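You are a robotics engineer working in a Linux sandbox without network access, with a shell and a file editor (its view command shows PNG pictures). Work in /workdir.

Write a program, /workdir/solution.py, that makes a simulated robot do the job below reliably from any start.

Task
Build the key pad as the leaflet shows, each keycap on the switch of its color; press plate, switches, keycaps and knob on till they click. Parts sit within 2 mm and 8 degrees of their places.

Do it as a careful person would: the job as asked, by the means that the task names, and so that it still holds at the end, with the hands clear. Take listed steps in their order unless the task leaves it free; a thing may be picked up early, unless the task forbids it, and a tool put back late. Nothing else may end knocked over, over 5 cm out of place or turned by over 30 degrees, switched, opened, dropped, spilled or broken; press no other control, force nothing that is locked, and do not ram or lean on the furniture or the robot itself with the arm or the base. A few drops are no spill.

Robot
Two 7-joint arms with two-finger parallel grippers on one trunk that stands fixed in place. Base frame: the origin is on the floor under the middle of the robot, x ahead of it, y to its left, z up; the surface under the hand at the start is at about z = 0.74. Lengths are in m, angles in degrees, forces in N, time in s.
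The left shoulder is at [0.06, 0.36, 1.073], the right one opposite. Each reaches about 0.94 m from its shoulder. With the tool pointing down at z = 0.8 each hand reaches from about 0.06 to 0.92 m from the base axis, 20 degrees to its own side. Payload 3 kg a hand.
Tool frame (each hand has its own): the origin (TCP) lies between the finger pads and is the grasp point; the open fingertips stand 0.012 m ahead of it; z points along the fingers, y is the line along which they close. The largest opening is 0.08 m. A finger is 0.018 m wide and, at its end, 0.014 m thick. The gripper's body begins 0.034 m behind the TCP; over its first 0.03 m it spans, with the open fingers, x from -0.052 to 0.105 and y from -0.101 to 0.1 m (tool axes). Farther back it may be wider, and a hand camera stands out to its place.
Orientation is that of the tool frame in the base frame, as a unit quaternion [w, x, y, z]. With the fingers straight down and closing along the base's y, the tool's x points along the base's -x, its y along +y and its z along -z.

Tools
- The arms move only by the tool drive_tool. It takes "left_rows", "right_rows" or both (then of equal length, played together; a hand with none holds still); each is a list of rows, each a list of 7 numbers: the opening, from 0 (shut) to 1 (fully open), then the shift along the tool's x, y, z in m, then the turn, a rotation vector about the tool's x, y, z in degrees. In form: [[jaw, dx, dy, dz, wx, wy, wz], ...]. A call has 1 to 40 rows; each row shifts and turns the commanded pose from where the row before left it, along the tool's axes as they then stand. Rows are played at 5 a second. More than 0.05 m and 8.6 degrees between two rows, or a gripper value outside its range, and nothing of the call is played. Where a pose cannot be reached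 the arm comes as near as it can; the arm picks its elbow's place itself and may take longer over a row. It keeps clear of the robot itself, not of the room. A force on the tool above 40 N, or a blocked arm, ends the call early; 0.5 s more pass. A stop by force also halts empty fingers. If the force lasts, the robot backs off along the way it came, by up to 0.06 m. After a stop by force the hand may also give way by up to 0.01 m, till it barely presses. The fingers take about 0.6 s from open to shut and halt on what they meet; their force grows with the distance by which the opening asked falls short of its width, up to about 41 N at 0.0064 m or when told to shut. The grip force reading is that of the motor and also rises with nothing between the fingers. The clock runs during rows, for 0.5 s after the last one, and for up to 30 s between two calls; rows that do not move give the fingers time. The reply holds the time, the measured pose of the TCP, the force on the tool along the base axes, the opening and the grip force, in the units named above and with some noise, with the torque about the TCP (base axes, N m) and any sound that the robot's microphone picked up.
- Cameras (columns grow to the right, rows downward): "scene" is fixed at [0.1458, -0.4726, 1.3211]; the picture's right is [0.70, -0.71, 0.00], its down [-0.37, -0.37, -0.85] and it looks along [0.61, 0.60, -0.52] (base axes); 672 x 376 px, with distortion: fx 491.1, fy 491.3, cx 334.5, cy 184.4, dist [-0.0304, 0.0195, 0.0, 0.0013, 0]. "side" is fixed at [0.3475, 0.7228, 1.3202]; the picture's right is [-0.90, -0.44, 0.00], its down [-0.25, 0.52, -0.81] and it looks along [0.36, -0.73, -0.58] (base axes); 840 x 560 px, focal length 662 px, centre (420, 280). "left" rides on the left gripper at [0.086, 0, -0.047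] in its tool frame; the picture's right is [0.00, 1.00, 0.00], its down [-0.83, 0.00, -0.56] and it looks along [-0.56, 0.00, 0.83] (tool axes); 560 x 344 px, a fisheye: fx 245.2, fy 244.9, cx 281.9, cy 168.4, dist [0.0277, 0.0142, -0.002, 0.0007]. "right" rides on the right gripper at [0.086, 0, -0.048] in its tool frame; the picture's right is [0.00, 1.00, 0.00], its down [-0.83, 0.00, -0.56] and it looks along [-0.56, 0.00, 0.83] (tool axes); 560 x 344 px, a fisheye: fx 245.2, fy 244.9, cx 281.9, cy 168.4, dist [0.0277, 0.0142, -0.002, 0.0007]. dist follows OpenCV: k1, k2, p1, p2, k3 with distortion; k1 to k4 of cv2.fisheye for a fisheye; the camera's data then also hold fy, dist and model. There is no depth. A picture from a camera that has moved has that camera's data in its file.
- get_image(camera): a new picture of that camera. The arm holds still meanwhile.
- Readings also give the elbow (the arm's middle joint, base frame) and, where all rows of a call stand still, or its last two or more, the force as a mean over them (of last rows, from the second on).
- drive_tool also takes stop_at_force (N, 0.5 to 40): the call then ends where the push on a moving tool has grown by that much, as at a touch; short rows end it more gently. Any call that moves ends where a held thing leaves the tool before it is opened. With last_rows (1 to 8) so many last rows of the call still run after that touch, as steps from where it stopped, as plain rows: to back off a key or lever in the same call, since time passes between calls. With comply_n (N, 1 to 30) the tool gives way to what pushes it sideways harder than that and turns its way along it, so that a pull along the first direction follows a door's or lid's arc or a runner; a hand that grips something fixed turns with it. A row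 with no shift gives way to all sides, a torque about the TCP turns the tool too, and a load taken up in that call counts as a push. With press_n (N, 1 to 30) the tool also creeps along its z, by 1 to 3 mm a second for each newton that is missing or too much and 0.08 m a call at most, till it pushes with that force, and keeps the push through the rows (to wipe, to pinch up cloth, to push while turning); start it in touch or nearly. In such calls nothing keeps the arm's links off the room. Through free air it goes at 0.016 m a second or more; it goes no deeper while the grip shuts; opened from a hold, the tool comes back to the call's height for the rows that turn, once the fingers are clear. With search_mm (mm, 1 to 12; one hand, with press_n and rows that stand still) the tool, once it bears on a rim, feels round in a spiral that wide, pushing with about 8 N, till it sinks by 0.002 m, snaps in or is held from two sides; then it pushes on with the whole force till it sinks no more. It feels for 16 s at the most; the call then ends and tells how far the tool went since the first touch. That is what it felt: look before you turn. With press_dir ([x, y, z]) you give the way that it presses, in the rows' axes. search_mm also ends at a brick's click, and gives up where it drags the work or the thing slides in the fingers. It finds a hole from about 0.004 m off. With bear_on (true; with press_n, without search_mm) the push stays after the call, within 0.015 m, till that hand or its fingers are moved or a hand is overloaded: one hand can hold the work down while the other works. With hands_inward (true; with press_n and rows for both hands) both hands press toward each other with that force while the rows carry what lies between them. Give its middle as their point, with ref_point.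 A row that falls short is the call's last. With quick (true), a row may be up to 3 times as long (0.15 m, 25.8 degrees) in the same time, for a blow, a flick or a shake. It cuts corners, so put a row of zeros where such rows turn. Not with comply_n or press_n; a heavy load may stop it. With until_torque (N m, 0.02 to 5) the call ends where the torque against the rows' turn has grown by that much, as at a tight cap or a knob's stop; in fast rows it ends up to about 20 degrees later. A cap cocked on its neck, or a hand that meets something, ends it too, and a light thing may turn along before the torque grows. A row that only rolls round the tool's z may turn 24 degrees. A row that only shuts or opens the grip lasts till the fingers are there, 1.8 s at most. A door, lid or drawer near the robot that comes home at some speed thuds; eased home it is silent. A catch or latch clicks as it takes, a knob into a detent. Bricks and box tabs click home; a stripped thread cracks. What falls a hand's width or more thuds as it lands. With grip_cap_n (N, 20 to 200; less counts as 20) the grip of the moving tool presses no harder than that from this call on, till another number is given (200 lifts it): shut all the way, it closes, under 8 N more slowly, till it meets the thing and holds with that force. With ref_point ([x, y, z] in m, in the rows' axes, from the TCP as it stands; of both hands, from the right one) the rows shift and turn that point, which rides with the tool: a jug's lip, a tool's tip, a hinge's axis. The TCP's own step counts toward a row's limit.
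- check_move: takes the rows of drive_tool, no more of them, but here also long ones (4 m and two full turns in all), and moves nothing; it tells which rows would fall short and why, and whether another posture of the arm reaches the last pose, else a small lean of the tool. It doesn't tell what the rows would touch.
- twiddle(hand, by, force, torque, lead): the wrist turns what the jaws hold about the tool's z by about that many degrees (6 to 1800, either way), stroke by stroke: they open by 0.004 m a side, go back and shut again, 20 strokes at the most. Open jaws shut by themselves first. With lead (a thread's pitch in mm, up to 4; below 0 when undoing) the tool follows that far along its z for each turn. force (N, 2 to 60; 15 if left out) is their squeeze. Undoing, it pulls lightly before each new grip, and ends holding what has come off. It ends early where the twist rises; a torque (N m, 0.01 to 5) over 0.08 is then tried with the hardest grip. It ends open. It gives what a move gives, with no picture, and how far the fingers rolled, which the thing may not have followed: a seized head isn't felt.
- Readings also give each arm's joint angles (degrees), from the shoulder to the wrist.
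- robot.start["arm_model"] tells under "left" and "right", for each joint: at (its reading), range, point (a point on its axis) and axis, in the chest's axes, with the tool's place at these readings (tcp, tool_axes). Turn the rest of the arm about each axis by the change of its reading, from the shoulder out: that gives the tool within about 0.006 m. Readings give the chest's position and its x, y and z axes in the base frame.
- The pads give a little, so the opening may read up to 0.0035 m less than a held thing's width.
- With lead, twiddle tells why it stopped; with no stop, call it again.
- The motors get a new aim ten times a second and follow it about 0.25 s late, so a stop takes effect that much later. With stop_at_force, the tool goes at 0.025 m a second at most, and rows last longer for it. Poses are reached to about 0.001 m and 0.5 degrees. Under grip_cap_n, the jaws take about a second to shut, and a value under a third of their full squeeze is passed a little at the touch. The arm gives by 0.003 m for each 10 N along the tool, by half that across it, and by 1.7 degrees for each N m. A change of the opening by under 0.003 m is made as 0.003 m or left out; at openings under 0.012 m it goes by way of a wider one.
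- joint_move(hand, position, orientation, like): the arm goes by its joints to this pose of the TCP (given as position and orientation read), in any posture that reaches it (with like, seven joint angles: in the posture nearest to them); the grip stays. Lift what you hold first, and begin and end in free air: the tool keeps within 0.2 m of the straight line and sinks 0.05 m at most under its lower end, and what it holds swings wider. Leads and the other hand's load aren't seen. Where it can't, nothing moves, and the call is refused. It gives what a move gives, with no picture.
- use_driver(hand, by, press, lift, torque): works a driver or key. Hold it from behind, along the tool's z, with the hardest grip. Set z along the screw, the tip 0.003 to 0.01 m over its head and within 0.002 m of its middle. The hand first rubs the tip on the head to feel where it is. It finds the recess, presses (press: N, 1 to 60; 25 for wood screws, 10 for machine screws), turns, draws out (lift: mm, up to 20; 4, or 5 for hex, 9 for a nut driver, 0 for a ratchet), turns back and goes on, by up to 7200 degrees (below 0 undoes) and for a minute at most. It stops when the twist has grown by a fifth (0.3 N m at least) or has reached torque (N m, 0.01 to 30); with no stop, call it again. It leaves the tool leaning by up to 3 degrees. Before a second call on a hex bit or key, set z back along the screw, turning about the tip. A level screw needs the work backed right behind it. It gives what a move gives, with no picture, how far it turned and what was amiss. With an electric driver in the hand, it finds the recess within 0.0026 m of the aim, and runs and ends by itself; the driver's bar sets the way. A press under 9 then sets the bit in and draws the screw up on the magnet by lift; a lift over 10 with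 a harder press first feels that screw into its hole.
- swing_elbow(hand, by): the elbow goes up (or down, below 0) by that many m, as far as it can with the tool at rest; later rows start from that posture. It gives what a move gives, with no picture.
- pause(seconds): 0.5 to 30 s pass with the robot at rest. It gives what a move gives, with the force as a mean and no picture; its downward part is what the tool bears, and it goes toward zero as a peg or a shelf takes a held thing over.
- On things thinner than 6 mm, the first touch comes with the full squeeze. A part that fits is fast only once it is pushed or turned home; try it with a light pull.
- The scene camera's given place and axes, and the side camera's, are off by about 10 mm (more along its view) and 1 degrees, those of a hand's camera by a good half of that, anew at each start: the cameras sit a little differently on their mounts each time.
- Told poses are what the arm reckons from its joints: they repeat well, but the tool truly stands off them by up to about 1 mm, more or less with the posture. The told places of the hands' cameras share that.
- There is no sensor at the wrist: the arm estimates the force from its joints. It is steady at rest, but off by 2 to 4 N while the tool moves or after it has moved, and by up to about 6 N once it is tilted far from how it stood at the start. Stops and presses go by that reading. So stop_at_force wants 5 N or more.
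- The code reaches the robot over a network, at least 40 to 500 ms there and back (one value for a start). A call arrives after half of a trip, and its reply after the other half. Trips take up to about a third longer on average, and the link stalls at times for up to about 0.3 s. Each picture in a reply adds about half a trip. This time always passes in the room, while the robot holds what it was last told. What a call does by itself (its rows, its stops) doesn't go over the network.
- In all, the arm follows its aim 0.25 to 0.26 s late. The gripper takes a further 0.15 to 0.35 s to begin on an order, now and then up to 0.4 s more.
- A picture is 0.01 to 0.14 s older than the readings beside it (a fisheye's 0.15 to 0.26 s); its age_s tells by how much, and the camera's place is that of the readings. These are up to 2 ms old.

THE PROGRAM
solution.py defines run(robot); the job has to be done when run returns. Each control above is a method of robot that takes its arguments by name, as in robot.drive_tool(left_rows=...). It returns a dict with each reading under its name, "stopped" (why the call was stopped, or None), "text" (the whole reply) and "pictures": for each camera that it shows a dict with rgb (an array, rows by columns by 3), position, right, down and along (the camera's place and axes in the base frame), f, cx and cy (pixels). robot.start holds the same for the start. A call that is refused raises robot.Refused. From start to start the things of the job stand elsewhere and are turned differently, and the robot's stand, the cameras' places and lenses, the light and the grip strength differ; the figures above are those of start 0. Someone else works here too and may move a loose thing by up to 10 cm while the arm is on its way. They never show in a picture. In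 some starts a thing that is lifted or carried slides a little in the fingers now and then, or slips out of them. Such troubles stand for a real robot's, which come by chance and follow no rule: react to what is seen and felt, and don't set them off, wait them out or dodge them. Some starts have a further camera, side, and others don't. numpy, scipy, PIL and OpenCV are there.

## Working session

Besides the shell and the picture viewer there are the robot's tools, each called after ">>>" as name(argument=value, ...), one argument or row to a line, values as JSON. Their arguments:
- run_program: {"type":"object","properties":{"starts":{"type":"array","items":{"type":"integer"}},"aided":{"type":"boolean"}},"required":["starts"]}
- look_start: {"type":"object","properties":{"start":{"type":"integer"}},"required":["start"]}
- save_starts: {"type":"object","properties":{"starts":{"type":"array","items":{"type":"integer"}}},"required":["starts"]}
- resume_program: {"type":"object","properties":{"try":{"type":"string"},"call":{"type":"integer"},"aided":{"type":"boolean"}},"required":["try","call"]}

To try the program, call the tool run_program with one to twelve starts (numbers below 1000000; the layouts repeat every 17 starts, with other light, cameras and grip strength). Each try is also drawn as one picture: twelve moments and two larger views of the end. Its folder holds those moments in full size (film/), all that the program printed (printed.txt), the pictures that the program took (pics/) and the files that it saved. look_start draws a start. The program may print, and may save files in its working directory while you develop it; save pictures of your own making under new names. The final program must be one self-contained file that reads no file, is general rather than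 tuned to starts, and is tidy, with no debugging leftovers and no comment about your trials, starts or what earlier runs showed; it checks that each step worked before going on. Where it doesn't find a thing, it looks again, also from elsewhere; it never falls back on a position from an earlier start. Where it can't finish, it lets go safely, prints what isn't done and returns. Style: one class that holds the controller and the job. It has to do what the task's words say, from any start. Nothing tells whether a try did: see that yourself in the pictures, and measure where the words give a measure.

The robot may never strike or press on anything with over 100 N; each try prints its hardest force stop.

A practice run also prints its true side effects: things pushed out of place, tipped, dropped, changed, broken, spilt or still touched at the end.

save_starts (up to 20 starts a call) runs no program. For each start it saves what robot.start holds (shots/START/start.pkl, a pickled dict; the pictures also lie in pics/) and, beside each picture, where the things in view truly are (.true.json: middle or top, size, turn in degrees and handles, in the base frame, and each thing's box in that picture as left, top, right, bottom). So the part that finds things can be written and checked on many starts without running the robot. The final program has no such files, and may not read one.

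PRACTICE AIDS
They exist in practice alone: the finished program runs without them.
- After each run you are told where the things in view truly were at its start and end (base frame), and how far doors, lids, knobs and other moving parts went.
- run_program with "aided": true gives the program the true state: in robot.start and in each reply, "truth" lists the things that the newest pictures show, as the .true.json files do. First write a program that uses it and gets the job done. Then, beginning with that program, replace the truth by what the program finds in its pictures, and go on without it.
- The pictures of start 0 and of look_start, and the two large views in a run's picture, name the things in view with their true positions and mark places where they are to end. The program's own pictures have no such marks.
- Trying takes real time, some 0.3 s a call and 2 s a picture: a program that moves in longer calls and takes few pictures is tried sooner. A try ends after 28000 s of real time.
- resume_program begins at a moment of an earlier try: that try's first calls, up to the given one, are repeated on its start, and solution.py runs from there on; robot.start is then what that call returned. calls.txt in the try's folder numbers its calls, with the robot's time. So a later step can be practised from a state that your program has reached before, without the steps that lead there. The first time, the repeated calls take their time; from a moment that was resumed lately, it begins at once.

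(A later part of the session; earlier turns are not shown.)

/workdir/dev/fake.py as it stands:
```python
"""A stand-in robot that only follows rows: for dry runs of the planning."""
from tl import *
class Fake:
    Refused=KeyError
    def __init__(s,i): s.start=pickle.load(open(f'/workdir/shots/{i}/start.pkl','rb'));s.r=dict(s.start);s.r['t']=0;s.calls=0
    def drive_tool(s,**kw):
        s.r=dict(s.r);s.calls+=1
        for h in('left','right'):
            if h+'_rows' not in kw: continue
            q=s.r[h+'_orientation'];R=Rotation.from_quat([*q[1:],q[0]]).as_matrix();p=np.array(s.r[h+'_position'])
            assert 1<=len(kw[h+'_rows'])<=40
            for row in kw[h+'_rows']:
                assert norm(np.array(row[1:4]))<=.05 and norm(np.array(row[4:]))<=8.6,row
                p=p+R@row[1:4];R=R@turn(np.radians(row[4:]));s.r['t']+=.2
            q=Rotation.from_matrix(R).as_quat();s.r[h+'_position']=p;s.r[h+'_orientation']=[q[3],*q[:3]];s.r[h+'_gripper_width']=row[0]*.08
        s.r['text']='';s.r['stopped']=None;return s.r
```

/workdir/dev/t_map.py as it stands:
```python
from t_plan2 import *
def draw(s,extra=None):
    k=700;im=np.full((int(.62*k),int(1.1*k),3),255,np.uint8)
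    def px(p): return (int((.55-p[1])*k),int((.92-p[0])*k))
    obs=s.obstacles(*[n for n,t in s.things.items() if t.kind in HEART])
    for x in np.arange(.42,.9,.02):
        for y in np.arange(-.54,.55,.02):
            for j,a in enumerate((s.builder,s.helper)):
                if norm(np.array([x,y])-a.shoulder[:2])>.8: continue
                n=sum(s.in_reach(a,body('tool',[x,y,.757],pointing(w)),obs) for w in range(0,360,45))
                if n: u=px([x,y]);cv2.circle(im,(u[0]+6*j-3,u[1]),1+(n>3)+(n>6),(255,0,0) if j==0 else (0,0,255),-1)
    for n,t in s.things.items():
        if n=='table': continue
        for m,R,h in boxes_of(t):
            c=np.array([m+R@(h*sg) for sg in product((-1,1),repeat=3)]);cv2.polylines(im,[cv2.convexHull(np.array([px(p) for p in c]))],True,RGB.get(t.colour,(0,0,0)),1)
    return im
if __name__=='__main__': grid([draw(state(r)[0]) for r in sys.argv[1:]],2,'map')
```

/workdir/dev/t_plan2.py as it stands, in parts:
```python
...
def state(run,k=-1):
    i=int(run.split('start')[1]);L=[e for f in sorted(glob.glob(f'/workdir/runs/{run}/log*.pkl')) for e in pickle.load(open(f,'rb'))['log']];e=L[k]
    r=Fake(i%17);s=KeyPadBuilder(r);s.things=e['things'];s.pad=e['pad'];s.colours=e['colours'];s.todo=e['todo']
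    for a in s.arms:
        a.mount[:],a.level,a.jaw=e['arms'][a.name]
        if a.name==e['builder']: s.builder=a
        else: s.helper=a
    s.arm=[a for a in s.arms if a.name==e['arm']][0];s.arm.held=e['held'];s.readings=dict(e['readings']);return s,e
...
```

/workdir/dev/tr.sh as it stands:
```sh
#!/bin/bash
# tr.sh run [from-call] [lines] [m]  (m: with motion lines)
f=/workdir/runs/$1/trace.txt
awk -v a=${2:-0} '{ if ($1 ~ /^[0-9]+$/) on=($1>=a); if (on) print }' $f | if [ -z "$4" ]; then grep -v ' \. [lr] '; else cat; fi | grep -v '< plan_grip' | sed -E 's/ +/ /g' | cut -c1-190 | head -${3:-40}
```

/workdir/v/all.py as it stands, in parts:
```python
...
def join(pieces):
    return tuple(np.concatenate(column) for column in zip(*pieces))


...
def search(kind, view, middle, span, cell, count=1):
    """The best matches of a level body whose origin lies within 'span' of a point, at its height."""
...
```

>>> run_program(
  starts=[0,1,3,5,9,10,12,14],
  aided=true,
)

```text
start 0: the program ran to its end; ended at 4721 s after 2137 calls; force stops 2, the hardest at 41 N; side effects: none; picture: runs/037_start0/film.png
truly, at the start (base frame, m): pad base middle [0.651, 0.102, 0.754], turned -152.0 degrees; pad circuit board middle [0.735, 0.304, 0.768], turned -105.0 degrees; switch plate middle [0.643, 0.328, 0.757], turned -105.0 degrees; red switch middle [0.648, -0.072, 0.752], turned 47.0 degrees; yellow switch middle [0.737, -0.028, 0.752], turned -27.0 degrees; blue switch middle [0.882, -0.189, 0.748], turned 142.0 degrees; green switch middle [0.65, -0.033, 0.752], turned -176.0 degrees; orange switch middle [0.684, -0.037, 0.752], turned -94.0 degrees; purple switch middle [0.574, -0.118, 0.748], turned -18.0 degrees; red keycap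 middle [0.76, -0.09, 0.749], turned 170.0 degrees; yellow keycap middle [0.762, -0.125, 0.749], turned -90.0 degrees; blue keycap middle [0.736, -0.167, 0.749], turned 76.0 degrees; green keycap middle [0.662, -0.123, 0.749], turned -113.0 degrees; orange keycap middle [0.647, -0.166, 0.749], turned 104.0 degrees; purple keycap middle [0.722, -0.124, 0.749], turned -35.0 degrees; volume knob middle [0.616, -0.126, 0.752], turned -19.0 degrees
truly, at the end (base frame, m): pad base middle [0.664, 0.104, 0.754], turned -153.0 degrees; pad circuit board middle [0.662, 0.103, 0.769], turned -153.0 degrees; switch plate middle [0.664, 0.103, 0.763], turned -153.0 degrees; red switch middle [0.705, 0.108, 0.768], turned -63.0 degrees; yellow switch middle [0.682, 0.096, 0.768], turned -63.0 degrees; blue switch middle [0.659, 0.084, 0.768], turned 117.0 degrees; green switch middle [0.691, 0.135, 0.768], turned 28.0 degrees; orange switch middle [0.668, 0.123, 0.768], turned -153.0 degrees; purple switch middle [0.645, 0.111, 0.768], turned -63.0 degrees; red keycap middle [0.705, 0.108, 0.776], turned 27.0 degrees; yellow keycap middle [0.682, 0.096, 0.776], turned -153.0 degrees; blue keycap middle [0.659, 0.084, 0.776], turned -63.0 degrees; green keycap middle [0.691, 0.135, 0.776], turned 27.0 degrees; orange keycap middle [0.668, 0.123, 0.776], turned -61.0 degrees; purple keycap middle [0.645, 0.111, 0.776], turned 118.0 degrees; volume knob middle [0.621, 0.082, 0.778], turned -140.0 degrees
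413 fingers have not taken hold of the red keycap.
463 red keycap has slipped out of the fingers.
756 orange keycap doesn't go in.
1111 knob is not to be found.
ABORT 'repeats'
calls 2137 pictures 562 t 4720.7 todo ['knob']

start 1: the program ran to its end; ended at 1651 s after 631 calls; force stops 0; side effects: none; picture: runs/037_start1/film.png
truly, at the start (base frame, m): pad base middle [0.735, -0.081, 0.754], turned -10.0 degrees; pad circuit board middle [0.626, -0.395, 0.765], turned 86.0 degrees; switch plate middle [0.745, -0.33, 0.757], turned 86.0 degrees; red switch middle [0.722, 0.029, 0.752], turned 130.0 degrees; yellow switch middle [0.8, 0.136, 0.752], turned 57.0 degrees; blue switch middle [0.748, 0.153, 0.752], turned -152.0 degrees; green switch middle [0.785, 0.037, 0.752], turned 90.0 degrees; orange switch middle [0.791, 0.172, 0.752], turned 42.0 degrees; purple switch middle [0.785, 0.081, 0.752], turned 90.0 degrees; red keycap middle [0.699, 0.084, 0.749], turned 31.0 degrees; yellow keycap middle [0.638, 0.125, 0.749], turned 90.0 degrees; blue keycap middle [0.638, 0.037, 0.749], turned 90.0 degrees; green keycap middle [0.638, 0.081, 0.749], turned 90.0 degrees; orange keycap middle [0.631, 0.165, 0.749], turned 70.0 degrees; purple keycap middle [0.73, -0.005, 0.745], turned -93.0 degrees; volume knob middle [0.698, 0.153, 0.752], turned 107.0 degrees
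truly, at the end (base frame, m): pad base middle [0.738, -0.082, 0.754], turned -10.0 degrees; pad circuit board middle [0.738, -0.082, 0.77], turned -10.0 degrees; switch plate middle [0.738, -0.082, 0.763], turned -10.0 degrees; red switch middle [0.703, -0.06, 0.768], turned -10.0 degrees; yellow switch middle [0.728, -0.065, 0.768], turned -10.0 degrees; blue switch middle [0.754, -0.069, 0.768], turned -10.0 degrees; green switch middle [0.697, -0.09, 0.768], turned -10.0 degrees; orange switch middle [0.723, -0.094, 0.768], turned -10.0 degrees; purple switch middle [0.841, -0.003, 0.747], turned -101.0 degrees; red keycap middle [0.699, 0.084, 0.749], turned 31.0 degrees; yellow keycap middle [0.638, 0.125, 0.749], turned 90.0 degrees; blue keycap middle [0.638, 0.037, 0.749], turned 90.0 degrees; green keycap middle [0.638, 0.081, 0.749], turned 90.0 degrees; orange keycap middle [0.631, 0.165, 0.749], turned 70.0 degrees; purple keycap middle [0.73, -0.005, 0.745], turned -93.0 degrees; volume knob middle [0.698, 0.153, 0.752], turned 107.0 degrees
179 fingers have not taken hold of the yellow switch.
286 blue switch doesn't go in.
523 purple switch has slipped out of the fingers.
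595 Trouble: there is no way to take hold of the purple switch.
ABORT 'repeats'
calls 631 pictures 134 t 1650.7 todo ['purple switch']

start 3: the program ran to its end; ended at 7173 s after 2545 calls; force stops 0; side effects: none; picture: runs/037_start3/film.png
truly, at the start (base frame, m): pad base middle [0.72, 0.118, 0.754], turned -87.0 degrees; pad circuit board middle [0.746, 0.308, 0.768], turned -92.0 degrees; switch plate middle [0.651, 0.312, 0.757], turned -92.0 degrees; red switch middle [0.607, -0.064, 0.752], turned 87.0 degrees; yellow switch middle [0.615, -0.125, 0.752], turned -90.0 degrees; blue switch middle [0.658, -0.161, 0.752], turned -8.0 degrees; green switch middle [0.646, -0.045, 0.752], turned -38.0 degrees; orange switch middle [0.684, 0.009, 0.748], turned 90.0 degrees; purple switch middle [0.615, -0.081, 0.752], turned -90.0 degrees; red keycap middle [0.608, -0.156, 0.749], turned -7.0 degrees; yellow keycap middle [0.685, -0.082, 0.749], turned 14.0 degrees; blue keycap middle [0.739, -0.026, 0.749], turned 11.0 degrees; green keycap middle [0.722, -0.096, 0.749], turned 85.0 degrees; orange keycap middle [0.677, -0.126, 0.749], turned -29.0 degrees; purple keycap middle [0.68, -0.045, 0.749], turned -165.0 degrees; volume knob middle [0.733, -0.162, 0.752], turned 115.0 degrees
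truly, at the end (base frame, m): pad base middle [0.739, 0.088, 0.754], turned -103.0 degrees; pad circuit board middle [0.74, 0.088, 0.77], turned -103.0 degrees; switch plate middle [0.739, 0.088, 0.763], turned -103.0 degrees; red switch middle [0.763, 0.123, 0.768], turned 77.0 degrees; yellow switch middle [0.757, 0.097, 0.768], turned -103.0 degrees; blue switch middle [0.751, 0.072, 0.768], turned -13.0 degrees; green switch middle [0.646, -0.045, 0.752], turned -38.0 degrees; orange switch middle [0.684, 0.009, 0.748], turned 90.0 degrees; purple switch middle [0.615, -0.081, 0.752], turned -90.0 degrees; red keycap middle [0.608, -0.156, 0.749], turned -7.0 degrees; yellow keycap middle [0.685, -0.082, 0.749], turned 14.0 degrees; blue keycap middle [0.739, -0.026, 0.749], turned 11.0 degrees; green keycap middle [0.722, -0.096, 0.749], turned 85.0 degrees; orange keycap middle [0.677, -0.126, 0.749], turned -29.0 degrees; purple keycap middle [0.68, -0.045, 0.749], turned -165.0 degrees; volume knob middle [0.733, -0.162, 0.752], turned 115.0 degrees
229 yellow switch doesn't go in.
445 blue switch is not to be found.
1529 green switch is not to be found.
ABORT 'repeats'
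calls 2545 pictures 815 t 7172.6 todo ['green switch']

start 5: the program ran to its end; ended at 1681 s after 825 calls; force stops 1, the hardest at 40 N; side effects: none; picture: runs/037_start5/film.png
truly, at the start (base frame, m): pad base middle [0.648, -0.075, 0.754], turned 101.0 degrees; pad circuit board middle [0.608, -0.315, 0.768], turned 104.0 degrees; switch plate middle [0.705, -0.265, 0.757], turned 90.0 degrees; red switch middle [0.676, 0.07, 0.752], turned 165.0 degrees; yellow switch middle [0.674, 0.117, 0.752], turned -164.0 degrees; blue switch middle [0.751, 0.065, 0.752], turned -179.0 degrees; green switch middle [0.593, 0.214, 0.752], turned -110.0 degrees; orange switch middle [0.603, 0.044, 0.748], turned 26.0 degrees; purple switch middle [0.752, 0.102, 0.752], turned 146.0 degrees; red keycap middle [0.714, 0.072, 0.749], turned 95.0 degrees; yellow keycap middle [0.588, 0.175, 0.749], turned 90.0 degrees; blue keycap middle [0.635, 0.039, 0.745], turned -155.0 degrees; green keycap middle [0.588, 0.131, 0.749], turned 90.0 degrees; orange keycap middle [0.636, 0.175, 0.749], turned 90.0 degrees; purple keycap middle [0.578, 0.093, 0.749], turned 46.0 degrees; volume knob middle [0.66, 0.213, 0.752], turned 90.0 degrees
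truly, at the end (base frame, m): pad base middle [0.641, -0.076, 0.754], turned 101.0 degrees; pad circuit board middle [0.64, -0.076, 0.77], turned 101.0 degrees; switch plate middle [0.641, -0.076, 0.763], turned 101.0 degrees; red switch middle [0.633, -0.117, 0.768], turned -169.0 degrees; yellow switch middle [0.628, -0.091, 0.768], turned -169.0 degrees; blue switch middle [0.624, -0.066, 0.768], turned -169.0 degrees; green switch middle [0.663, -0.111, 0.768], turned -79.0 degrees; orange switch middle [0.658, -0.086, 0.768], turned 11.0 degrees; purple switch middle [0.653, -0.06, 0.768], turned -169.0 degrees; red keycap middle [0.633, -0.117, 0.776], turned 101.0 degrees; yellow keycap middle [0.628, -0.091, 0.776], turned 101.0 degrees; blue keycap middle [0.624, -0.066, 0.776], turned -169.0 degrees; green keycap middle [0.663, -0.111, 0.776], turned 101.0 degrees; orange keycap middle [0.658, -0.086, 0.776], turned 100.0 degrees; purple keycap middle [0.653, -0.06, 0.776], turned 99.0 degrees; volume knob middle [0.632, -0.031, 0.778], turned 86.0 degrees
86 plate has slipped out of the fingers.
234 fingers have not taken hold of the blue switch.
792 hand has met something on its way.
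The key pad is built.
calls 825 pictures 138 t 1681.2 todo []

start 9: the program ran to its end; ended at 2635 s after 1134 calls; force stops 0; side effects: none; picture: runs/037_start9/film.png
truly, at the start (base frame, m): pad base middle [0.714, -0.223, 0.754], turned -90.0 degrees; pad circuit board middle [0.667, -0.479, 0.767], turned 55.0 degrees; switch plate middle [0.758, -0.416, 0.757], turned 89.0 degrees; red switch middle [0.737, -0.019, 0.752], turned 90.0 degrees; yellow switch middle [0.642, 0.055, 0.752], turned -91.0 degrees; blue switch middle [0.78, -0.017, 0.752], turned 8.0 degrees; green switch middle [0.73, 0.014, 0.752], turned 70.0 degrees; orange switch middle [0.826, 0.077, 0.749], turned 54.0 degrees; purple switch middle [0.746, 0.07, 0.752], turned 141.0 degrees; red keycap middle [0.686, -0.019, 0.749], turned 90.0 degrees; yellow keycap middle [0.768, 0.021, 0.749], turned 92.0 degrees; blue keycap middle [0.638, -0.063, 0.749], turned 90.0 degrees; green keycap middle [0.791, -0.078, 0.749], turned 23.0 degrees; orange keycap middle [0.686, 0.025, 0.749], turned 90.0 degrees; purple keycap middle [0.725, -0.08, 0.749], turned 62.0 degrees; volume knob middle [0.71, 0.063, 0.752], turned 90.0 degrees
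truly, at the end (base frame, m): 
71 plate has slipped out of the fingers.
335 orange switch is not where it was.
348 fingers have not taken hold of the orange switch.
398 orange switch doesn't go in.
454 orange switch doesn't go in.
852 green keycap doesn't go in.
908 green keycap doesn't go in.
961 green keycap doesn't go in.
1018 green keycap doesn't go in.
1074 green keycap doesn't go in.
1090 green keycap has slipped out of the fingers.
Not done: green keycap, orange keycap, purple keycap, knob.
calls 1134 pictures 165 t 2634.6 todo ['green keycap']

start 10: the program ran to its end; ended at 2143 s after 897 calls; force stops 0; side effects: none; picture: runs/037_start10/film.png
truly, at the start (base frame, m): pad base middle [0.686, -0.084, 0.754], turned 152.0 degrees; pad circuit board middle [0.641, -0.27, 0.768], turned 109.0 degrees; switch plate middle [0.752, -0.312, 0.757], turned 86.0 degrees; red switch middle [0.737, 0.081, 0.752], turned 90.0 degrees; yellow switch middle [0.784, 0.027, 0.752], turned 25.0 degrees; blue switch middle [0.615, 0.134, 0.752], turned 179.0 degrees; green switch middle [0.8, 0.073, 0.752], turned 132.0 degrees; orange switch middle [0.79, 0.124, 0.752], turned 58.0 degrees; purple switch middle [0.647, 0.17, 0.752], turned 77.0 degrees; red keycap middle [0.704, 0.053, 0.749], turned -21.0 degrees; yellow keycap middle [0.69, 0.125, 0.749], turned 166.0 degrees; blue keycap middle [0.745, 0.118, 0.749], turned 64.0 degrees; green keycap middle [0.638, 0.081, 0.749], turned 90.0 degrees; orange keycap middle [0.822, -0.003, 0.745], turned 140.0 degrees; purple keycap middle [0.759, 0.163, 0.749], turned -105.0 degrees; volume knob middle [0.71, 0.163, 0.752], turned 90.0 degrees
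truly, at the end (base frame, m): pad base middle [0.7, -0.08, 0.754], turned 149.0 degrees; pad circuit board middle [0.699, -0.08, 0.77], turned -31.0 degrees; switch plate middle [0.7, -0.08, 0.763], turned -31.0 degrees; red switch middle [0.674, -0.047, 0.768], turned 149.0 degrees; yellow switch middle [0.696, -0.061, 0.768], turned 149.0 degrees; blue switch middle [0.718, -0.074, 0.768], turned 149.0 degrees; green switch middle [0.658, -0.073, 0.768], turned 149.0 degrees; orange switch middle [0.681, -0.086, 0.768], turned 59.0 degrees; purple switch middle [0.703, -0.1, 0.768], turned -31.0 degrees; red keycap middle [0.674, -0.047, 0.776], turned 59.0 degrees; yellow keycap middle [0.696, -0.061, 0.776], turned -121.0 degrees; blue keycap middle [0.718, -0.074, 0.776], turned -121.0 degrees; green keycap middle [0.696, 0.05, 0.749], turned 0.0 degrees; orange keycap middle [0.822, -0.003, 0.745], turned 140.0 degrees; purple keycap middle [0.758, 0.163, 0.749], turned -104.0 degrees; volume knob middle [0.709, 0.163, 0.752], turned 90.0 degrees
270 blue switch doesn't go in.
338 green switch is not where it was.
454 purple switch has slipped out of the fingers.
580 purple switch doesn't go in.
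672 red keycap doesn't go in.
873 Trouble: there is no way to take hold of the green keycap.
ABORT 'repeats'
calls 897 pictures 149 t 2142.6 todo ['green keycap']

start 12: the program ran to its end; ended at 2079 s after 960 calls; force stops 0; side effects: none; picture: runs/037_start12/film.png
truly, at the start (base frame, m): pad base middle [0.705, -0.133, 0.754], turned 12.0 degrees; pad circuit board middle [0.643, -0.295, 0.768], turned -56.0 degrees; switch plate middle [0.755, -0.307, 0.757], turned 90.0 degrees; red switch middle [0.682, 0.094, 0.752], turned 31.0 degrees; yellow switch middle [0.785, 0.125, 0.752], turned 90.0 degrees; blue switch middle [0.747, 0.132, 0.752], turned 34.0 degrees; green switch middle [0.784, 0.168, 0.752], turned -34.0 degrees; orange switch middle [0.737, 0.037, 0.752], turned 90.0 degrees; purple switch middle [0.776, 0.091, 0.752], turned -163.0 degrees; red keycap middle [0.699, 0.035, 0.749], turned -163.0 degrees; yellow keycap middle [0.629, 0.122, 0.749], turned -156.0 degrees; blue keycap middle [0.734, 0.083, 0.749], turned -30.0 degrees; green keycap middle [0.622, 0.07, 0.749], turned 145.0 degrees; orange keycap middle [0.795, 0.023, 0.749], turned -140.0 degrees; purple keycap middle [0.652, 0.165, 0.749], turned -164.0 degrees; volume knob middle [0.71, 0.163, 0.752], turned 90.0 degrees
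truly, at the end (base frame, m): pad base middle [0.706, -0.115, 0.754], turned 21.0 degrees; pad circuit board middle [0.706, -0.115, 0.77], turned -159.0 degrees; switch plate middle [0.706, -0.115, 0.763], turned -159.0 degrees; red switch middle [0.748, -0.115, 0.768], turned -69.0 degrees; yellow switch middle [0.723, -0.125, 0.768], turned 21.0 degrees; blue switch middle [0.699, -0.134, 0.768], turned 21.0 degrees; green switch middle [0.737, -0.087, 0.768], turned -70.0 degrees; orange switch middle [0.713, -0.097, 0.768], turned 110.0 degrees; purple switch middle [0.689, -0.106, 0.768], turned 110.0 degrees; red keycap middle [0.748, -0.115, 0.776], turned 111.0 degrees; yellow keycap middle [0.723, -0.125, 0.776], turned 111.0 degrees; blue keycap middle [0.699, -0.134, 0.776], turned -69.0 degrees; green keycap middle [0.673, -0.035, 0.745], turned -160.0 degrees; orange keycap middle [0.795, 0.023, 0.749], turned -140.0 degrees; purple keycap middle [0.652, 0.165, 0.749], turned -164.0 degrees; volume knob middle [0.71, 0.163, 0.752], turned 90.0 degrees
573 fingers have not taken hold of the green keycap.
625 green keycap doesn't go in.
678 green keycap doesn't go in.
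728 green keycap doesn't go in.
780 green keycap doesn't go in.
831 green keycap doesn't go in.
885 green keycap doesn't go in.
938 green keycap doesn't go in.
Not done: green keycap, orange keycap, purple keycap, knob.
calls 960 pictures 136 t 2079.0 todo ['green keycap']

start 14: the program ran to its end; ended at 2077 s after 962 calls; force stops 1, the hardest at 40 N; side effects: none; picture: runs/037_start14/film.png
truly, at the start (base frame, m): pad base middle [0.613, -0.122, 0.754], turned -83.0 degrees; pad circuit board middle [0.61, -0.29, 0.767], turned -60.0 degrees; switch plate middle [0.705, -0.315, 0.757], turned 90.0 degrees; red switch middle [0.594, 0.165, 0.752], turned -25.0 degrees; yellow switch middle [0.592, 0.122, 0.752], turned 56.0 degrees; blue switch middle [0.687, 0.125, 0.752], turned 90.0 degrees; green switch middle [0.612, 0.031, 0.752], turned -24.0 degrees; orange switch middle [0.775, 0.051, 0.748], turned 76.0 degrees; purple switch middle [0.776, 0.118, 0.749], turned -122.0 degrees; red keycap middle [0.776, 0.083, 0.745], turned -4.0 degrees; yellow keycap middle [0.719, 0.168, 0.749], turned 50.0 degrees; blue keycap middle [0.703, 0.034, 0.749], turned 30.0 degrees; green keycap middle [0.602, 0.07, 0.749], turned -31.0 degrees; orange keycap middle [0.646, 0.159, 0.749], turned -154.0 degrees; purple keycap middle [0.663, 0.078, 0.749], turned -13.0 degrees; volume knob middle [0.726, 0.116, 0.752], turned -136.0 degrees
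truly, at the end (base frame, m): pad base middle [0.606, -0.124, 0.754], turned -85.0 degrees; pad circuit board middle [0.605, -0.124, 0.77], turned 95.0 degrees; switch plate middle [0.606, -0.124, 0.763], turned 95.0 degrees; red switch middle [0.594, -0.164, 0.768], turned 5.0 degrees; yellow switch middle [0.592, -0.138, 0.768], turned 95.0 degrees; blue switch middle [0.59, -0.112, 0.768], turned 95.0 degrees; green switch middle [0.624, -0.162, 0.768], turned 5.0 degrees; orange switch middle [0.622, -0.136, 0.768], turned 95.0 degrees; purple switch middle [0.62, -0.11, 0.768], turned -85.0 degrees; red keycap middle [0.594, -0.164, 0.776], turned -85.0 degrees; yellow keycap middle [0.592, -0.138, 0.776], turned 95.0 degrees; blue keycap middle [0.59, -0.112, 0.776], turned 5.0 degrees; green keycap middle [0.624, -0.162, 0.776], turned 5.0 degrees; orange keycap middle [0.622, -0.136, 0.776], turned -175.0 degrees; purple keycap middle [0.62, -0.11, 0.776], turned 3.0 degrees; volume knob middle [0.602, -0.079, 0.778], turned -84.0 degrees
260 fingers have not taken hold of the orange switch.
405 fingers have not taken hold of the purple switch.
490 fingers have not taken hold of the purple switch.
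657 fingers have not taken hold of the yellow keycap.
The key pad is built.
calls 962 pictures 156 t 2077.2 todo []
```

```bash
cd /workdir
cp -r src /workdir/v/src_037; dev/tr.sh 037_start12 590 48 m
```

```text
 590 101 1233 . r 0 [664.4 43.8 766.1] F [-0.6 0.7 -0.8] w25.5 
 591 101 1235 . r 5 [664.2 43.5 793.8] F [-0.6 0.8 -0.7] w25.5 
 591 101 1235 > take [green keycap]
 591 101 1235 > inspect [green keycap, 124.3]
 592 101 1242 . r 28 [669.6 116.7 828.5] F [ 0.5 0.9 -0.7] w35.7 
 593 101 1244 . r 2 [668.6 116.5 799.6] F [-0.2 1.3 -0.6] w35.7 
 595 102 1246 . r 4 [613.7 48.3 808.2] F [-0.3 -0. 0.3] w35.7 
 596 103 1246 < track left tray True <tray [708.03 95.87 738.6 ] y-0.1 t0.2 s0.98> (0.0s)
 596 103 1246 < scan 
 <green keycap [659.65 49.98 742.96] y-60.2 t0.0 s0.96> true [ 1.35 -0.98 1.04] t0 (0.7s)
 596 103 1246 < inspect (0.7s)
 596 103 1246 < is_seated green keycap False (0.0s)
 596 103 1246 > pick [green keycap, <grip right sq1 c0.7 o26.0 [659.65 49.98 757.36] y120 l0>, [<>, <>]]
 597 103 1249 . r 3 [658.7 49.7 789.4] F [-0.1 -0.2 -0.5] w25.5 
 599 104 1252 . r 5 [660.3 50.5 769.8] F [-0.6 0.2 1. ] w25.5 
 600 104 1253 . r 1 [659.5 48.6 768.9] F [-0.8 0.4 0.5] w25.5 
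 601 104 1254 . r 1 [659. 50.1 769.1] F [-0.6 -1. -0.3] w25.5 
 602 104 1257 . r 9 [660.6 49.7 756.2] F [ 0.7 0.7 -0.5] w25.5 stopped in row 10 (right hand): the force on the tool change
 603 104 1258 . r 3 [660.5 49.8 756.2] F [-0.3 -1.7 6.5] w25.5 stopped in row 5 (right hand): the force on the tool changed
 604 104 1260 . r 1 [660.1 50.3 758.2] F [ 0.5 0.6 -1. ] w25.5 
 605 104 1262 . r 0 [660.1 50.3 758.2] F [ 0.5 0.7 -1. ] w17.1 
 606 104 1264 . r 5 [659.9 50.1 781.6] F [-1. 0.7 -0.7] w17.1 
 607 104 1266 . r 0 [659.9 50.1 781.6] F [-1.1 0.7 -0.7] w16.8 
 607 104 1266 < pick None <green keycap [ 0.03 0. 14.3 ] y0.0 t180.0 s0.00> (0.1s)
 607 104 1266 > insert []
 607 104 1266 > line_up []
 608 104 1271 . r 20 [ 739.1 -106.9 850. ] F [-0.5 0.2 -1.1] w16.8 
 609 104 1273 . r 4 [ 738.4 -108. 819.2] F [-0.9 -0.8 -0.5] w16.8 
 610 105 1273 < check_hold [<green keycap [-0.84 0.67 16.47] y0.4 t177.6 s0.00>, 0.8108] <green keycap [ 0.03 0. 14.3 ] y0.0 t180.0 s0.00> true [ 0.99 0.34 15.46] t12 (0.1s)
 610 105 1273 < track plate True <plate [ 704.64 -132.53 763.98] y-168.1 t0.4 s0.76> (0.1s)
 610 105 1273 < line_up <tool [ 739.19 -106.79 784.34] y-168.1 t167.7 s0.00> (0.3s)
 610 105 1273 > feel_in [<tool [ 739.19 -106.79 784.34] y-168.1 t167.7 s0.00>, <>, True]
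 611 105 1276 . r 6 [ 739.9 -107.2 791.8] F [-0.2 1.7 -1.7] w16.8 
 612 105 1277 . r 1 [ 738.4 -106.6 791.9] F [-0.4 1.6 -1.5] w16.8 
 613 105 1278 . r 1 [ 739.2 -107.3 790.7] F [-0.1 1.2 -1.4] w16.8 
 614 105 1280 . r 4 [ 739.8 -106.8 788. ] F [-0.1 -0.2 0.6] w16.8 stopped in row 5 (right hand): the force on the tool changed
 615 105 1283 . r 11 [ 739.8 -106.7 787.9] F [-1. -0.8 2.3] w16.8 
 616 105 1285 . r 3 [ 739.8 -106.7 787.9] F [-0.7 -1.1 0.8] w16.8 stopped in row 4 (right hand): the force on the tool changed
 617 105 1288 . r 11 [ 739.9 -106.6 787.9] F [-1.2 -0.4 2.4] w16.8 
 618 105 1289 . r 3 [ 739.9 -106.7 787.9] F [-0.7 -1. 1. ] w16.8 stopped in row 4 (right hand): the force on the tool changed
 619 105 1294 . r 19 [ 740.3 -106.4 787.9] F [-1.2 -0.7 2.1] w16.8 
 620 105 1296 . r 3 [ 740.3 -106.4 787.9] F [-0.5 -0.8 1.1] w16.8 stopped in row 4 (right hand): the force on the tool changed
 621 105 1300 . r 19 [ 740.9 -105.8 788. ] F [-2.5 -1.2 3.3] w16.8 
 622 105 1302 . r 3 [ 740.8 -105.8 788. ] F [-1. -1.4 1.6] w16.8 stopped in row 4 (right hand): the force on the tool changed
 623 105 1305 . r 11 [ 740.8 -105.8 788. ] F [-0.5 -0.9 2.5] w16.8 
 624 105 1306 . r 3 [ 740.8 -105.8 788. ] F [ 0.4 -0.4 0.5] w16.8 stopped in row 4 (right hand): the force on the tool changed
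 624 105 1306 ! feel_in RuntimeError("the green keycap doesn't go in")
 624 105 1306 ! insert RuntimeError("the green keycap doesn't go in")
```

```bash
cd /workdir && cat > dev/feel.py <<'E'
import re,sys
def nums(s): return [float(x) for x in re.findall(r'-?\d+\.?\d*',s)]
pat=sys.argv[1]
for run in sys.argv[2:]:
    L=open(f'/workdir/runs/{run}/trace.txt').read().split('\n');name='';hold=''
    for i,l in enumerate(L):
        if '< pick' in l: name=re.search(r'<([a-z ]+) \[',l[l.index('< pick')+3:]).group(1);w=L[i-1].split(' w')[-1].strip()
        if '< check_hold' in l:
            v=re.findall(r'\[([-\d. ]+)\]',l);hold='seen %s true-held %s'%(re.search(r', ([\d.]+)\]',l).group(1)[:4] if re.search(r', ([\d.]+)\]',l) else '',[round(a-b,1) for a,b in zip(nums(v[-1]),nums(v[-2]))])
        if '> feel_in' in l and re.search(pat,name):
            z=nums(l[l.index('<tool'):])[2];zs=[];j=i+1
            while ' . ' in L[j][14:] and len(L[j])-len(L[j][15:].lstrip())>len(l)-len(l[15:].lstrip()):
                if 'stopped' in L[j] or 'snap' in L[j]: zs.append('%.1f'%(nums(L[j][L[j].index('['):])[2]-z)+'*'*('snap' in L[j]))
                last=nums(L[j][L[j].index('['):])[2]-z;j+=1
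            print(run[4:],l[:4],name,w,hold,' '.join(zs[:4]),'end %.1f'%last,'FAIL' if '!' in L[j] else '')
E
python3 dev/feel.py '(green|orange|purple) keycap' 037_start{0,5,9,12,14}
```

```text
start0  656 green keycap 16.8 seen 0.66 true-held [-1.7, 2.0, 1.8] 3.7 3.4 2.5 end 2.5 
start0  679 green keycap 16.8 seen 0.70 true-held [1.1, 1.5, 0.8] 2.9 end 2.6 
start0  743 orange keycap 16.8 seen 0.64 true-held [-1.1, 1.4, 1.5] 3.8 3.4 3.3 3.3 end 3.2 FAIL
start0  758 orange keycap 16.8 seen 0.72 true-held [-0.8, 1.7, 1.8] 3.7 3.5 3.5 3.5 end 3.5 FAIL
start0  794 orange keycap 16.8 seen 0.74 true-held [-0.5, 1.7, 1.9] 3.2 3.1 3.3 end 1.9 
start0  866 purple keycap 16.8 seen 0.64 true-held [-1.2, 1.8, 1.4] 3.5 2.8 end 2.6 
start5  613 green keycap 16.8 seen 0.75 true-held [0.0, -1.6, 1.2] 3.6 end 2.5 
start5  673 orange keycap 16.8 seen 0.83 true-held [1.1, -1.5, 0.9] 3.2 end 3.0 
start5  739 purple keycap 16.8 seen 0.54 true-held [0.4, -1.6, 0.8] 3.5 2.9 end 2.1 
start9  769 green keycap 16.9 seen 0.62 true-held [-0.6, 2.2, 1.9] 3.3 2.9 2.9 end 2.7 
start9  839 green keycap 16.9 seen 0.77 true-held [-0.7, 1.4, 1.5] 3.4 3.3 3.2 end 3.2 FAIL
start9  854 green keycap 16.9 seen 0.72 true-held [0.3, 1.6, 1.9] 3.7 3.7 3.7 3.6 end 3.6 FAIL
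start9  894 green keycap 16.9 seen 0.83 true-held [0.3, 1.9, 1.1] 3.6 3.3 3.3 3.5 end 3.5 FAIL
start9  910 green keycap 16.9 seen 0.67 true-held [-0.1, 1.3, 2.4] 4.2 3.8 3.7 3.3 end 3.4 FAIL
start9  948 green keycap 16.9 seen 0.78 true-held [0.1, 1.7, 1.9] 3.6 3.5 3.5 3.5 end 3.3 FAIL
start9  963 green keycap 16.9 seen 0.72 true-held [-0.2, 1.6, 2.5] 4.0 3.8 3.8 3.8 end 3.7 FAIL
start9 1003 green keycap 16.9 seen 0.75 true-held [0.3, 1.5, 2.2] 3.3 3.1 3.2 3.1 end 3.1 FAIL
start9 1020 green keycap 16.9 seen 0.79 true-held [0.8, 1.5, 1.2] 3.4 3.2 3.2 3.2 end 2.9 FAIL
start9 1059 green keycap 16.9 seen 0.82 true-held [-0.0, -1.5, 1.8] 3.8 3.6 3.6 3.5 end 3.5 FAIL
start9 1076 green keycap 16.9 seen 0.85 true-held [0.3, -1.5, 1.9] 3.5 3.4 3.4 3.6 end 3.6 FAIL
start12  610 green keycap 16.8 seen 0.81 true-held [1.0, 0.3, 1.2] 3.7 3.6 3.6 3.6 end 3.7 FAIL
start12  627 green keycap 16.8 seen 0.81 true-held [0.6, 0.4, 2.0] 4.2 4.0 3.9 3.7 end 3.5 FAIL
start12  665 green keycap 16.8 seen 0.86 true-held [-0.2, 1.1, 1.2] 3.7 3.5 3.5 3.5 end 3.5 FAIL
start12  680 green keycap 16.8 seen 0.86 true-held [0.3, 0.5, 1.7] 4.1 3.9 3.8 3.6 end 3.4 FAIL
start12  715 green keycap 16.8 seen 0.78 true-held [0.5, 0.8, 1.3] 3.5 3.4 3.4 3.4 end 3.6 FAIL
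start12  730 green keycap 16.8 seen 0.75 true-held [-0.1, 0.5, 1.9] 3.4 3.1 3.2 3.4 end 3.3 FAIL
start12  767 green keycap 16.8 seen 0.8 true-held [-0.2, -0.1, 2.1] 4.0 3.8 3.8 3.9 end 3.8 FAIL
start12  782 green keycap 16.8 seen 0.78 true-held [-0.5, 0.9, 2.2] 4.2 4.0 3.9 3.9 end 3.9 FAIL
start12  818 green keycap 16.8 seen 0.83 true-held [-0.1, 0.5, 1.6] 3.8 3.7 3.7 3.9 end 3.8 FAIL
start12  833 green keycap 16.8 seen 0.81 true-held [-0.1, 0.0, 1.6] 3.7 3.5 3.5 3.5 end 3.1 FAIL
start12  871 green keycap 16.8 seen 0.78 true-held [-0.1, 0.2, 1.3] 3.7 3.6 3.6 3.8 end 3.8 FAIL
start12  887 green keycap 16.8 seen 0.78 true-held [0.1, 0.7, 1.5] 3.7 3.6 3.5 end 3.5 FAIL
start12  924 green keycap 16.8 seen 0.78 true-held [0.6, 1.1, 1.9] 4.3 4.0 4.0 4.2 end 4.0 FAIL
start12  940 green keycap 16.8 seen 0.81 true-held [0.3, 0.3, 1.9] 4.4 4.2 4.1 4.1 end 4.0 FAIL
start14  805 green keycap 17.2 seen 0.75 true-held [-0.3, -1.9, 1.7] 2.9 2.8 2.8 2.8 end 2.8 
start14  854 orange keycap 16.8 seen 0.86 true-held [0.2, -1.8, 2.3] 2.9 2.9 2.9 end 2.4 
start14  901 purple keycap 16.8 seen 0.82 true-held [-0.5, -1.7, 1.6] 3.0 2.9 end 2.0 
```

```bash
cd /workdir && python3 dev/feel.py '(red|yellow|blue) keycap|knob' 037_start{0,5,9,10,12,14} | cut -c6- | sed 's/true-held//; s/keycap/k/'; python3 dev/feel.py 'switch' 037_start{1,3,9,10} | cut -c6- | sed 's/true-held//; s/switch/s/' | grep -E 'FAIL|[0-9] [0-9.]+ [0-9.]+ end'
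```

```text
0  524 red k 16.8 seen 0.72  [-1.4, -0.6, 0.2]  end 2.2 
0  570 yellow k 16.8 seen 0.78  [0.2, 0.3, -0.2] 2.8 end 1.9 
0  624 blue k 16.8 seen 0.72  [0.1, 0.4, -0.1] 1.7 end 1.7 
0  914 knob 19.8 seen 0.92  [0.0, 0.0, 0.5] 12.8 12.5 11.9 11.6 end 10.5 
5  485 red k 16.8 seen 0.85  [0.1, 0.1, 0.1] 2.5 end 2.5 
5  530 yellow k 16.8 seen 0.82  [0.6, 0.4, 0.1] 2.0 end 2.0 
5  560 blue k 16.8 seen 0.70  [1.6, -0.2, 0.3] 2.6 2.5 end 2.5 
5  809 knob 19.8 seen 0.80  [0.7, 0.0, -0.1]  end 7.8 
9  606 red k 16.9 seen 0.74  [-0.5, 0.6, 0.2] 2.0 end 2.0 
9  664 yellow k 16.9 seen 0.69  [-0.2, 0.0, 1.9] 2.8 end 2.7 
9  717 blue k 16.9 seen 0.77  [-0.7, -0.2, 0.4]  end 1.9 
10  658 red k 17.0 seen 0.71  [0.9, 0.4, 2.6] 4.2 4.1 4.1 4.1 end 4.1 FAIL
10  674 red k 17.0 seen 0.71  [0.5, 0.4, 2.0] 4.3 4.2 4.3 4.3 end 4.2 FAIL
10  710 red k 17.0 seen 0.72  [-0.5, 0.5, 0.7] 3.2 end 2.7 
10  769 yellow k 17.0 seen 0.71  [0.3, 0.4, 0.5] 4.7 3.4 end 2.6 
10  825 blue k 16.7 seen 0.83  [0.4, 1.3, 0.5] 5.0 2.3 end 2.3 
12  438 red k 16.8 seen 0.78  [0.2, -0.9, -0.6]  end 2.0 
12  493 yellow k 16.8 seen 0.75  [0.3, -0.7, 0.2] 2.4 end 2.4 
12  547 blue k 16.8 seen 0.75  [0.1, -0.7, -0.5] 2.0 end 2.0 
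14  627 red k 16.8 seen 0.69  [1.1, -0.1, 0.6] 2.0 end 2.0 
14  751 yellow k 16.8 seen 0.85  [0.2, -0.5, -0.2] 1.3 end 1.3 
14  777 blue k 16.8 seen 0.74  [0.8, -0.0, 0.6] 1.9 end 1.9 
14  943 knob 19.9 seen 0.83  [0.2, -0.7, 0.5]  end 11.3 
1  270 blue s 12.5 seen 0.83  [-0.8, 0.2, 1.7] 3.3 end 3.3 FAIL
1  288 blue s 12.5 seen 0.83  [-0.5, 0.1, 1.3]  end 3.4 FAIL
3  216 yellow s 14.3 seen 0.75  [0.4, -0.3, 3.8] 5.1 5.1 5.1 5.4 end 5.3 FAIL
3  231 yellow s 14.3 seen 0.83  [1.0, -0.1, 3.9] 5.0 5.0 5.0 5.3 end 5.2 FAIL
9  385 orange s 12.6 seen 0.73  [-0.7, -0.2, 2.9] 5.0 5.0 5.0 5.0 end 4.8 FAIL
9  400 orange s 12.6 seen 0.76  [-0.7, 0.6, 3.3] 5.0 5.0 5.0 5.0 end 4.8 FAIL
9  441 orange s 12.6 seen 0.86  [0.6, -0.4, 2.1] 3.8 3.8 3.8 3.8 end 3.8 FAIL
9  456 orange s 12.6 seen 0.82  [0.5, -0.4, 2.2] 3.5 3.6 3.5 3.5 end 3.5 FAIL
9  498 orange s 12.6 seen 1  [0.8, -0.2, -0.1] 5.4 5.4 5.4 5.4 end 1.9 
10  256 blue s 12.7 seen 0.85  [-0.4, 0.1, 1.5] 5.6 3.6 3.5 3.6 end 3.2 FAIL
10  355 green s 12.7 seen 0.85  [-0.4, 0.3, 0.7] 3.0 3.0 3.0 2.9 end 2.9 
10  419 orange s 12.7 seen 0.8  [0.3, 0.5, 1.5] 6.4 5.4 2.8 end 2.8 
10  566 purple s 12.7 seen 1  [0.5, 0.4, 1.3] 6.6 5.0 3.2 3.1 end 3.1 FAIL
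10  582 purple s 12.7 seen 0.83  [0.8, 0.6, 1.1] 5.9 5.3 3.2 3.1 end 3.1 FAIL
10  616 purple s 12.7 seen 0.84  [-0.8, 1.1, 1.2] 3.1 3.0 3.0 2.9 end 2.8 
```

```bash
cd /workdir
dev/tr.sh 037_start0 928 60 m | grep -v 'stopped in row' | cut -c1-150 | head -42; echo; dev/tr.sh 037_start14 950 14 m | cut -c1-120
```

```text
 928 149 2007 . l 1 [621.8 81.7 796.8] F [-3.2 -0.3 7. ] w19.8 
 929 149 2008 . l 1 [621.9 81.6 796.8] F [-5.1 0.9 11.3] w19.8 
 930 149 2010 . l 1 [621.4 81.6 794.7] F [-1.7 -0.9 11.7] w19.8 
 931 149 2011 . l 1 [621.4 81.6 794.7] F [-2.1 0. 15.5] w19.8 
 932 149 2012 . l 1 [621.4 81.6 794.6] F [-3.9 0.9 19.6] w19.8 
 933 149 2014 . l 1 [621.4 81.5 794.6] F [-4.1 2.8 23.5] w19.8 
 934 149 2015 . l 1 [621.4 81.5 794.6] F [-1.7 0.6 25.8] w19.8 
 935 149 2016 . l 1 [621.4 81.5 794.5] F [-3.5 1.6 29.9] w19.8 
 936 149 2018 . l 1 [621.3 81.5 794.4] F [-4.7 -0.2 33.3] w19.8 
 937 149 2019 . l 1 [621.3 81.5 794.3] F [-4.1 1.3 35.1] w19.8 
 938 149 2020 . l 1 [621.3 81.5 794.2] F [-0.5 -1.6 35.3] w19.8 
 939 149 2021 . l 1 [621. 81.5 793.9] F [-0.6 -1.6 35.1] w19.8 
 940 149 2023 . l 1 [621. 81.5 793.8] F [-1.4 -1.2 37.3] w19.8 
 941 149 2024 . l 1 [621. 81.5 793.7] F [-2.2 -0.8 39.4] w19.8 
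 942 149 2025 . l 1 [620.9 81.4 793.6] F [-3.1 -0.4 41.4] w19.8 
 943 149 2026 < push False (0.1s)
 944 149 2028 . l 0 [621.5 81.5 792.7] F [ 0.4 -0.6 1.8] w26.1 
 945 149 2030 . l 5 [622. 80.8 820.7] F [-1.3 -0.1 1.5] w26.1 
 945 149 2030 > take [knob]
 945 149 2030 > inspect [knob, -123.5]
 946 149 2033 . l 5 [556.1 65.8 831.2] F [ 0.3 -1.4 1.6] w36.0 
 948 150 2035 . l 4 [640.1 38.5 832.1] F [-1.2 0.2 1.2] w36.0 
 949 151 2035 < track right tray True <tray [690.25 -93.86 739.39] y0.2 t0.1 s1.00> (0.0s)
 949 151 2035 < scan (1.5s)
 949 151 2035 > hunt [knob]
 950 151 2041 . l 16 [608.8 32.3 899.7] F [ 0.3 -0.3 1.6] w36.0 
 951 151 2043 . l 2 [607.3 32. 870.1] F [ 0.1 -0.9 0.8] w36.0 
 953 152 2045 . l 4 [652.3 122.5 869.4] F [-0.5 0. 1.6] w36.0 
 955 153 2049 . l 16 [617.6 72.5 899.8] F [0.6 0.6 1.2] w36.0 
 956 153 2051 . l 2 [617.3 72.8 870.5] F [-1.2 0.2 1.9] w36.0 
 957 154 2051 < track left tray True <tray [687.81 317.75 742.62] y164.8 t0.1 s1.00> (0.0s)
 957 154 2051 < track right tray True <tray [690.11 -93.45 739.75] y0.1 t0.1 s1.00> (0.0s)
 957 154 2051 < scan (6.5s)
 958 154 2062 . l 16 [627.8 50.5 900.2] F [-0.5 -0.1 1.8] w36.0 
 959 154 2064 . l 2 [629.1 50.3 869.9] F [-0.9 -0.2 2.3] w36.0 
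 961 155 2066 . l 4 [669.3 141.6 869.9] F [ 0.1 -0.4 0.9] w36.0 
 963 156 2070 . l 15 [636.2 90.5 899.9] F [-0.8 1.2 1.8] w36.0 
 964 156 2072 . l 2 [636.2 90.9 870.3] F [-0.9 -0.6 0.6] w36.0 
 965 157 2072 < track left tray True <tray [687.18 317.15 742.77] y164.8 t0.1 s1.00> (0.0s)
 965 157 2072 < track right tray True <tray [690.36 -93.15 739.75] y0.1 t0.1 s1.00> (0.0s)
 965 157 2072 < scan (6.6s)
 966 157 2082 . l 14 [430.4 53.9 900.5] F [-0.4 -0.8 2.2] w36.0 

 950 156 2057 . r 1 [601.6 -77.8 797.6] F [ 2.4 -0.7 2.7] w19.9 
 951 156 2058 . r 1 [601.5 -78.3 793.8] F [ 2.6 -0.6 2.3] w19.9 
 952 156 2059 . r 1 [601.4 -78.2 791.1] F [ 1. -1.2 0.8] w19.9 
 953 156 2061 . r 1 [601.3 -78.2 789.6] F [ 1.2 -1.2 1.1] w19.9 
 954 156 2062 . r 1 [601.3 -78.3 788.6] F [ 0.7 -1.8 3.7] w19.9 
 955 156 2063 . r 1 [601.5 -78.2 788.5] F [-0.6 -2.5 8. ] w19.9 
 956 156 2065 . r 1 [601.3 -78. 788.4] F [ 0.6 -2.9 11.4] w19.9 
 957 156 2066 . r 1 [601.3 -78.2 787.5] F [-0.3 -3.9 14.1] w19.9 ['heard: snap'] 
 958 156 2067 . r 2 [601.3 -78.4 787.6] F [3.6 0. 1.1] w19.9 
 958 156 2067 < push True (0.0s)
 959 156 2069 . r 0 [601.1 -78.6 787.4] F [ 1.5 -1.6 1.1] w25.7 
 960 156 2071 . r 5 [601.2 -78.9 814.9] F [ 0.4 -0.9 -1.4] w25.7 
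 961 156 2076 . r 18 [ 561.2 -519.6 1110.6] F [ 0.8 -1.1 -0.1] w25.7 
 962 156 2077 . r 2 [ 560.4 -520.2 1080. ] F [ 2.3 -0.2 -1.6] w25.7 
```

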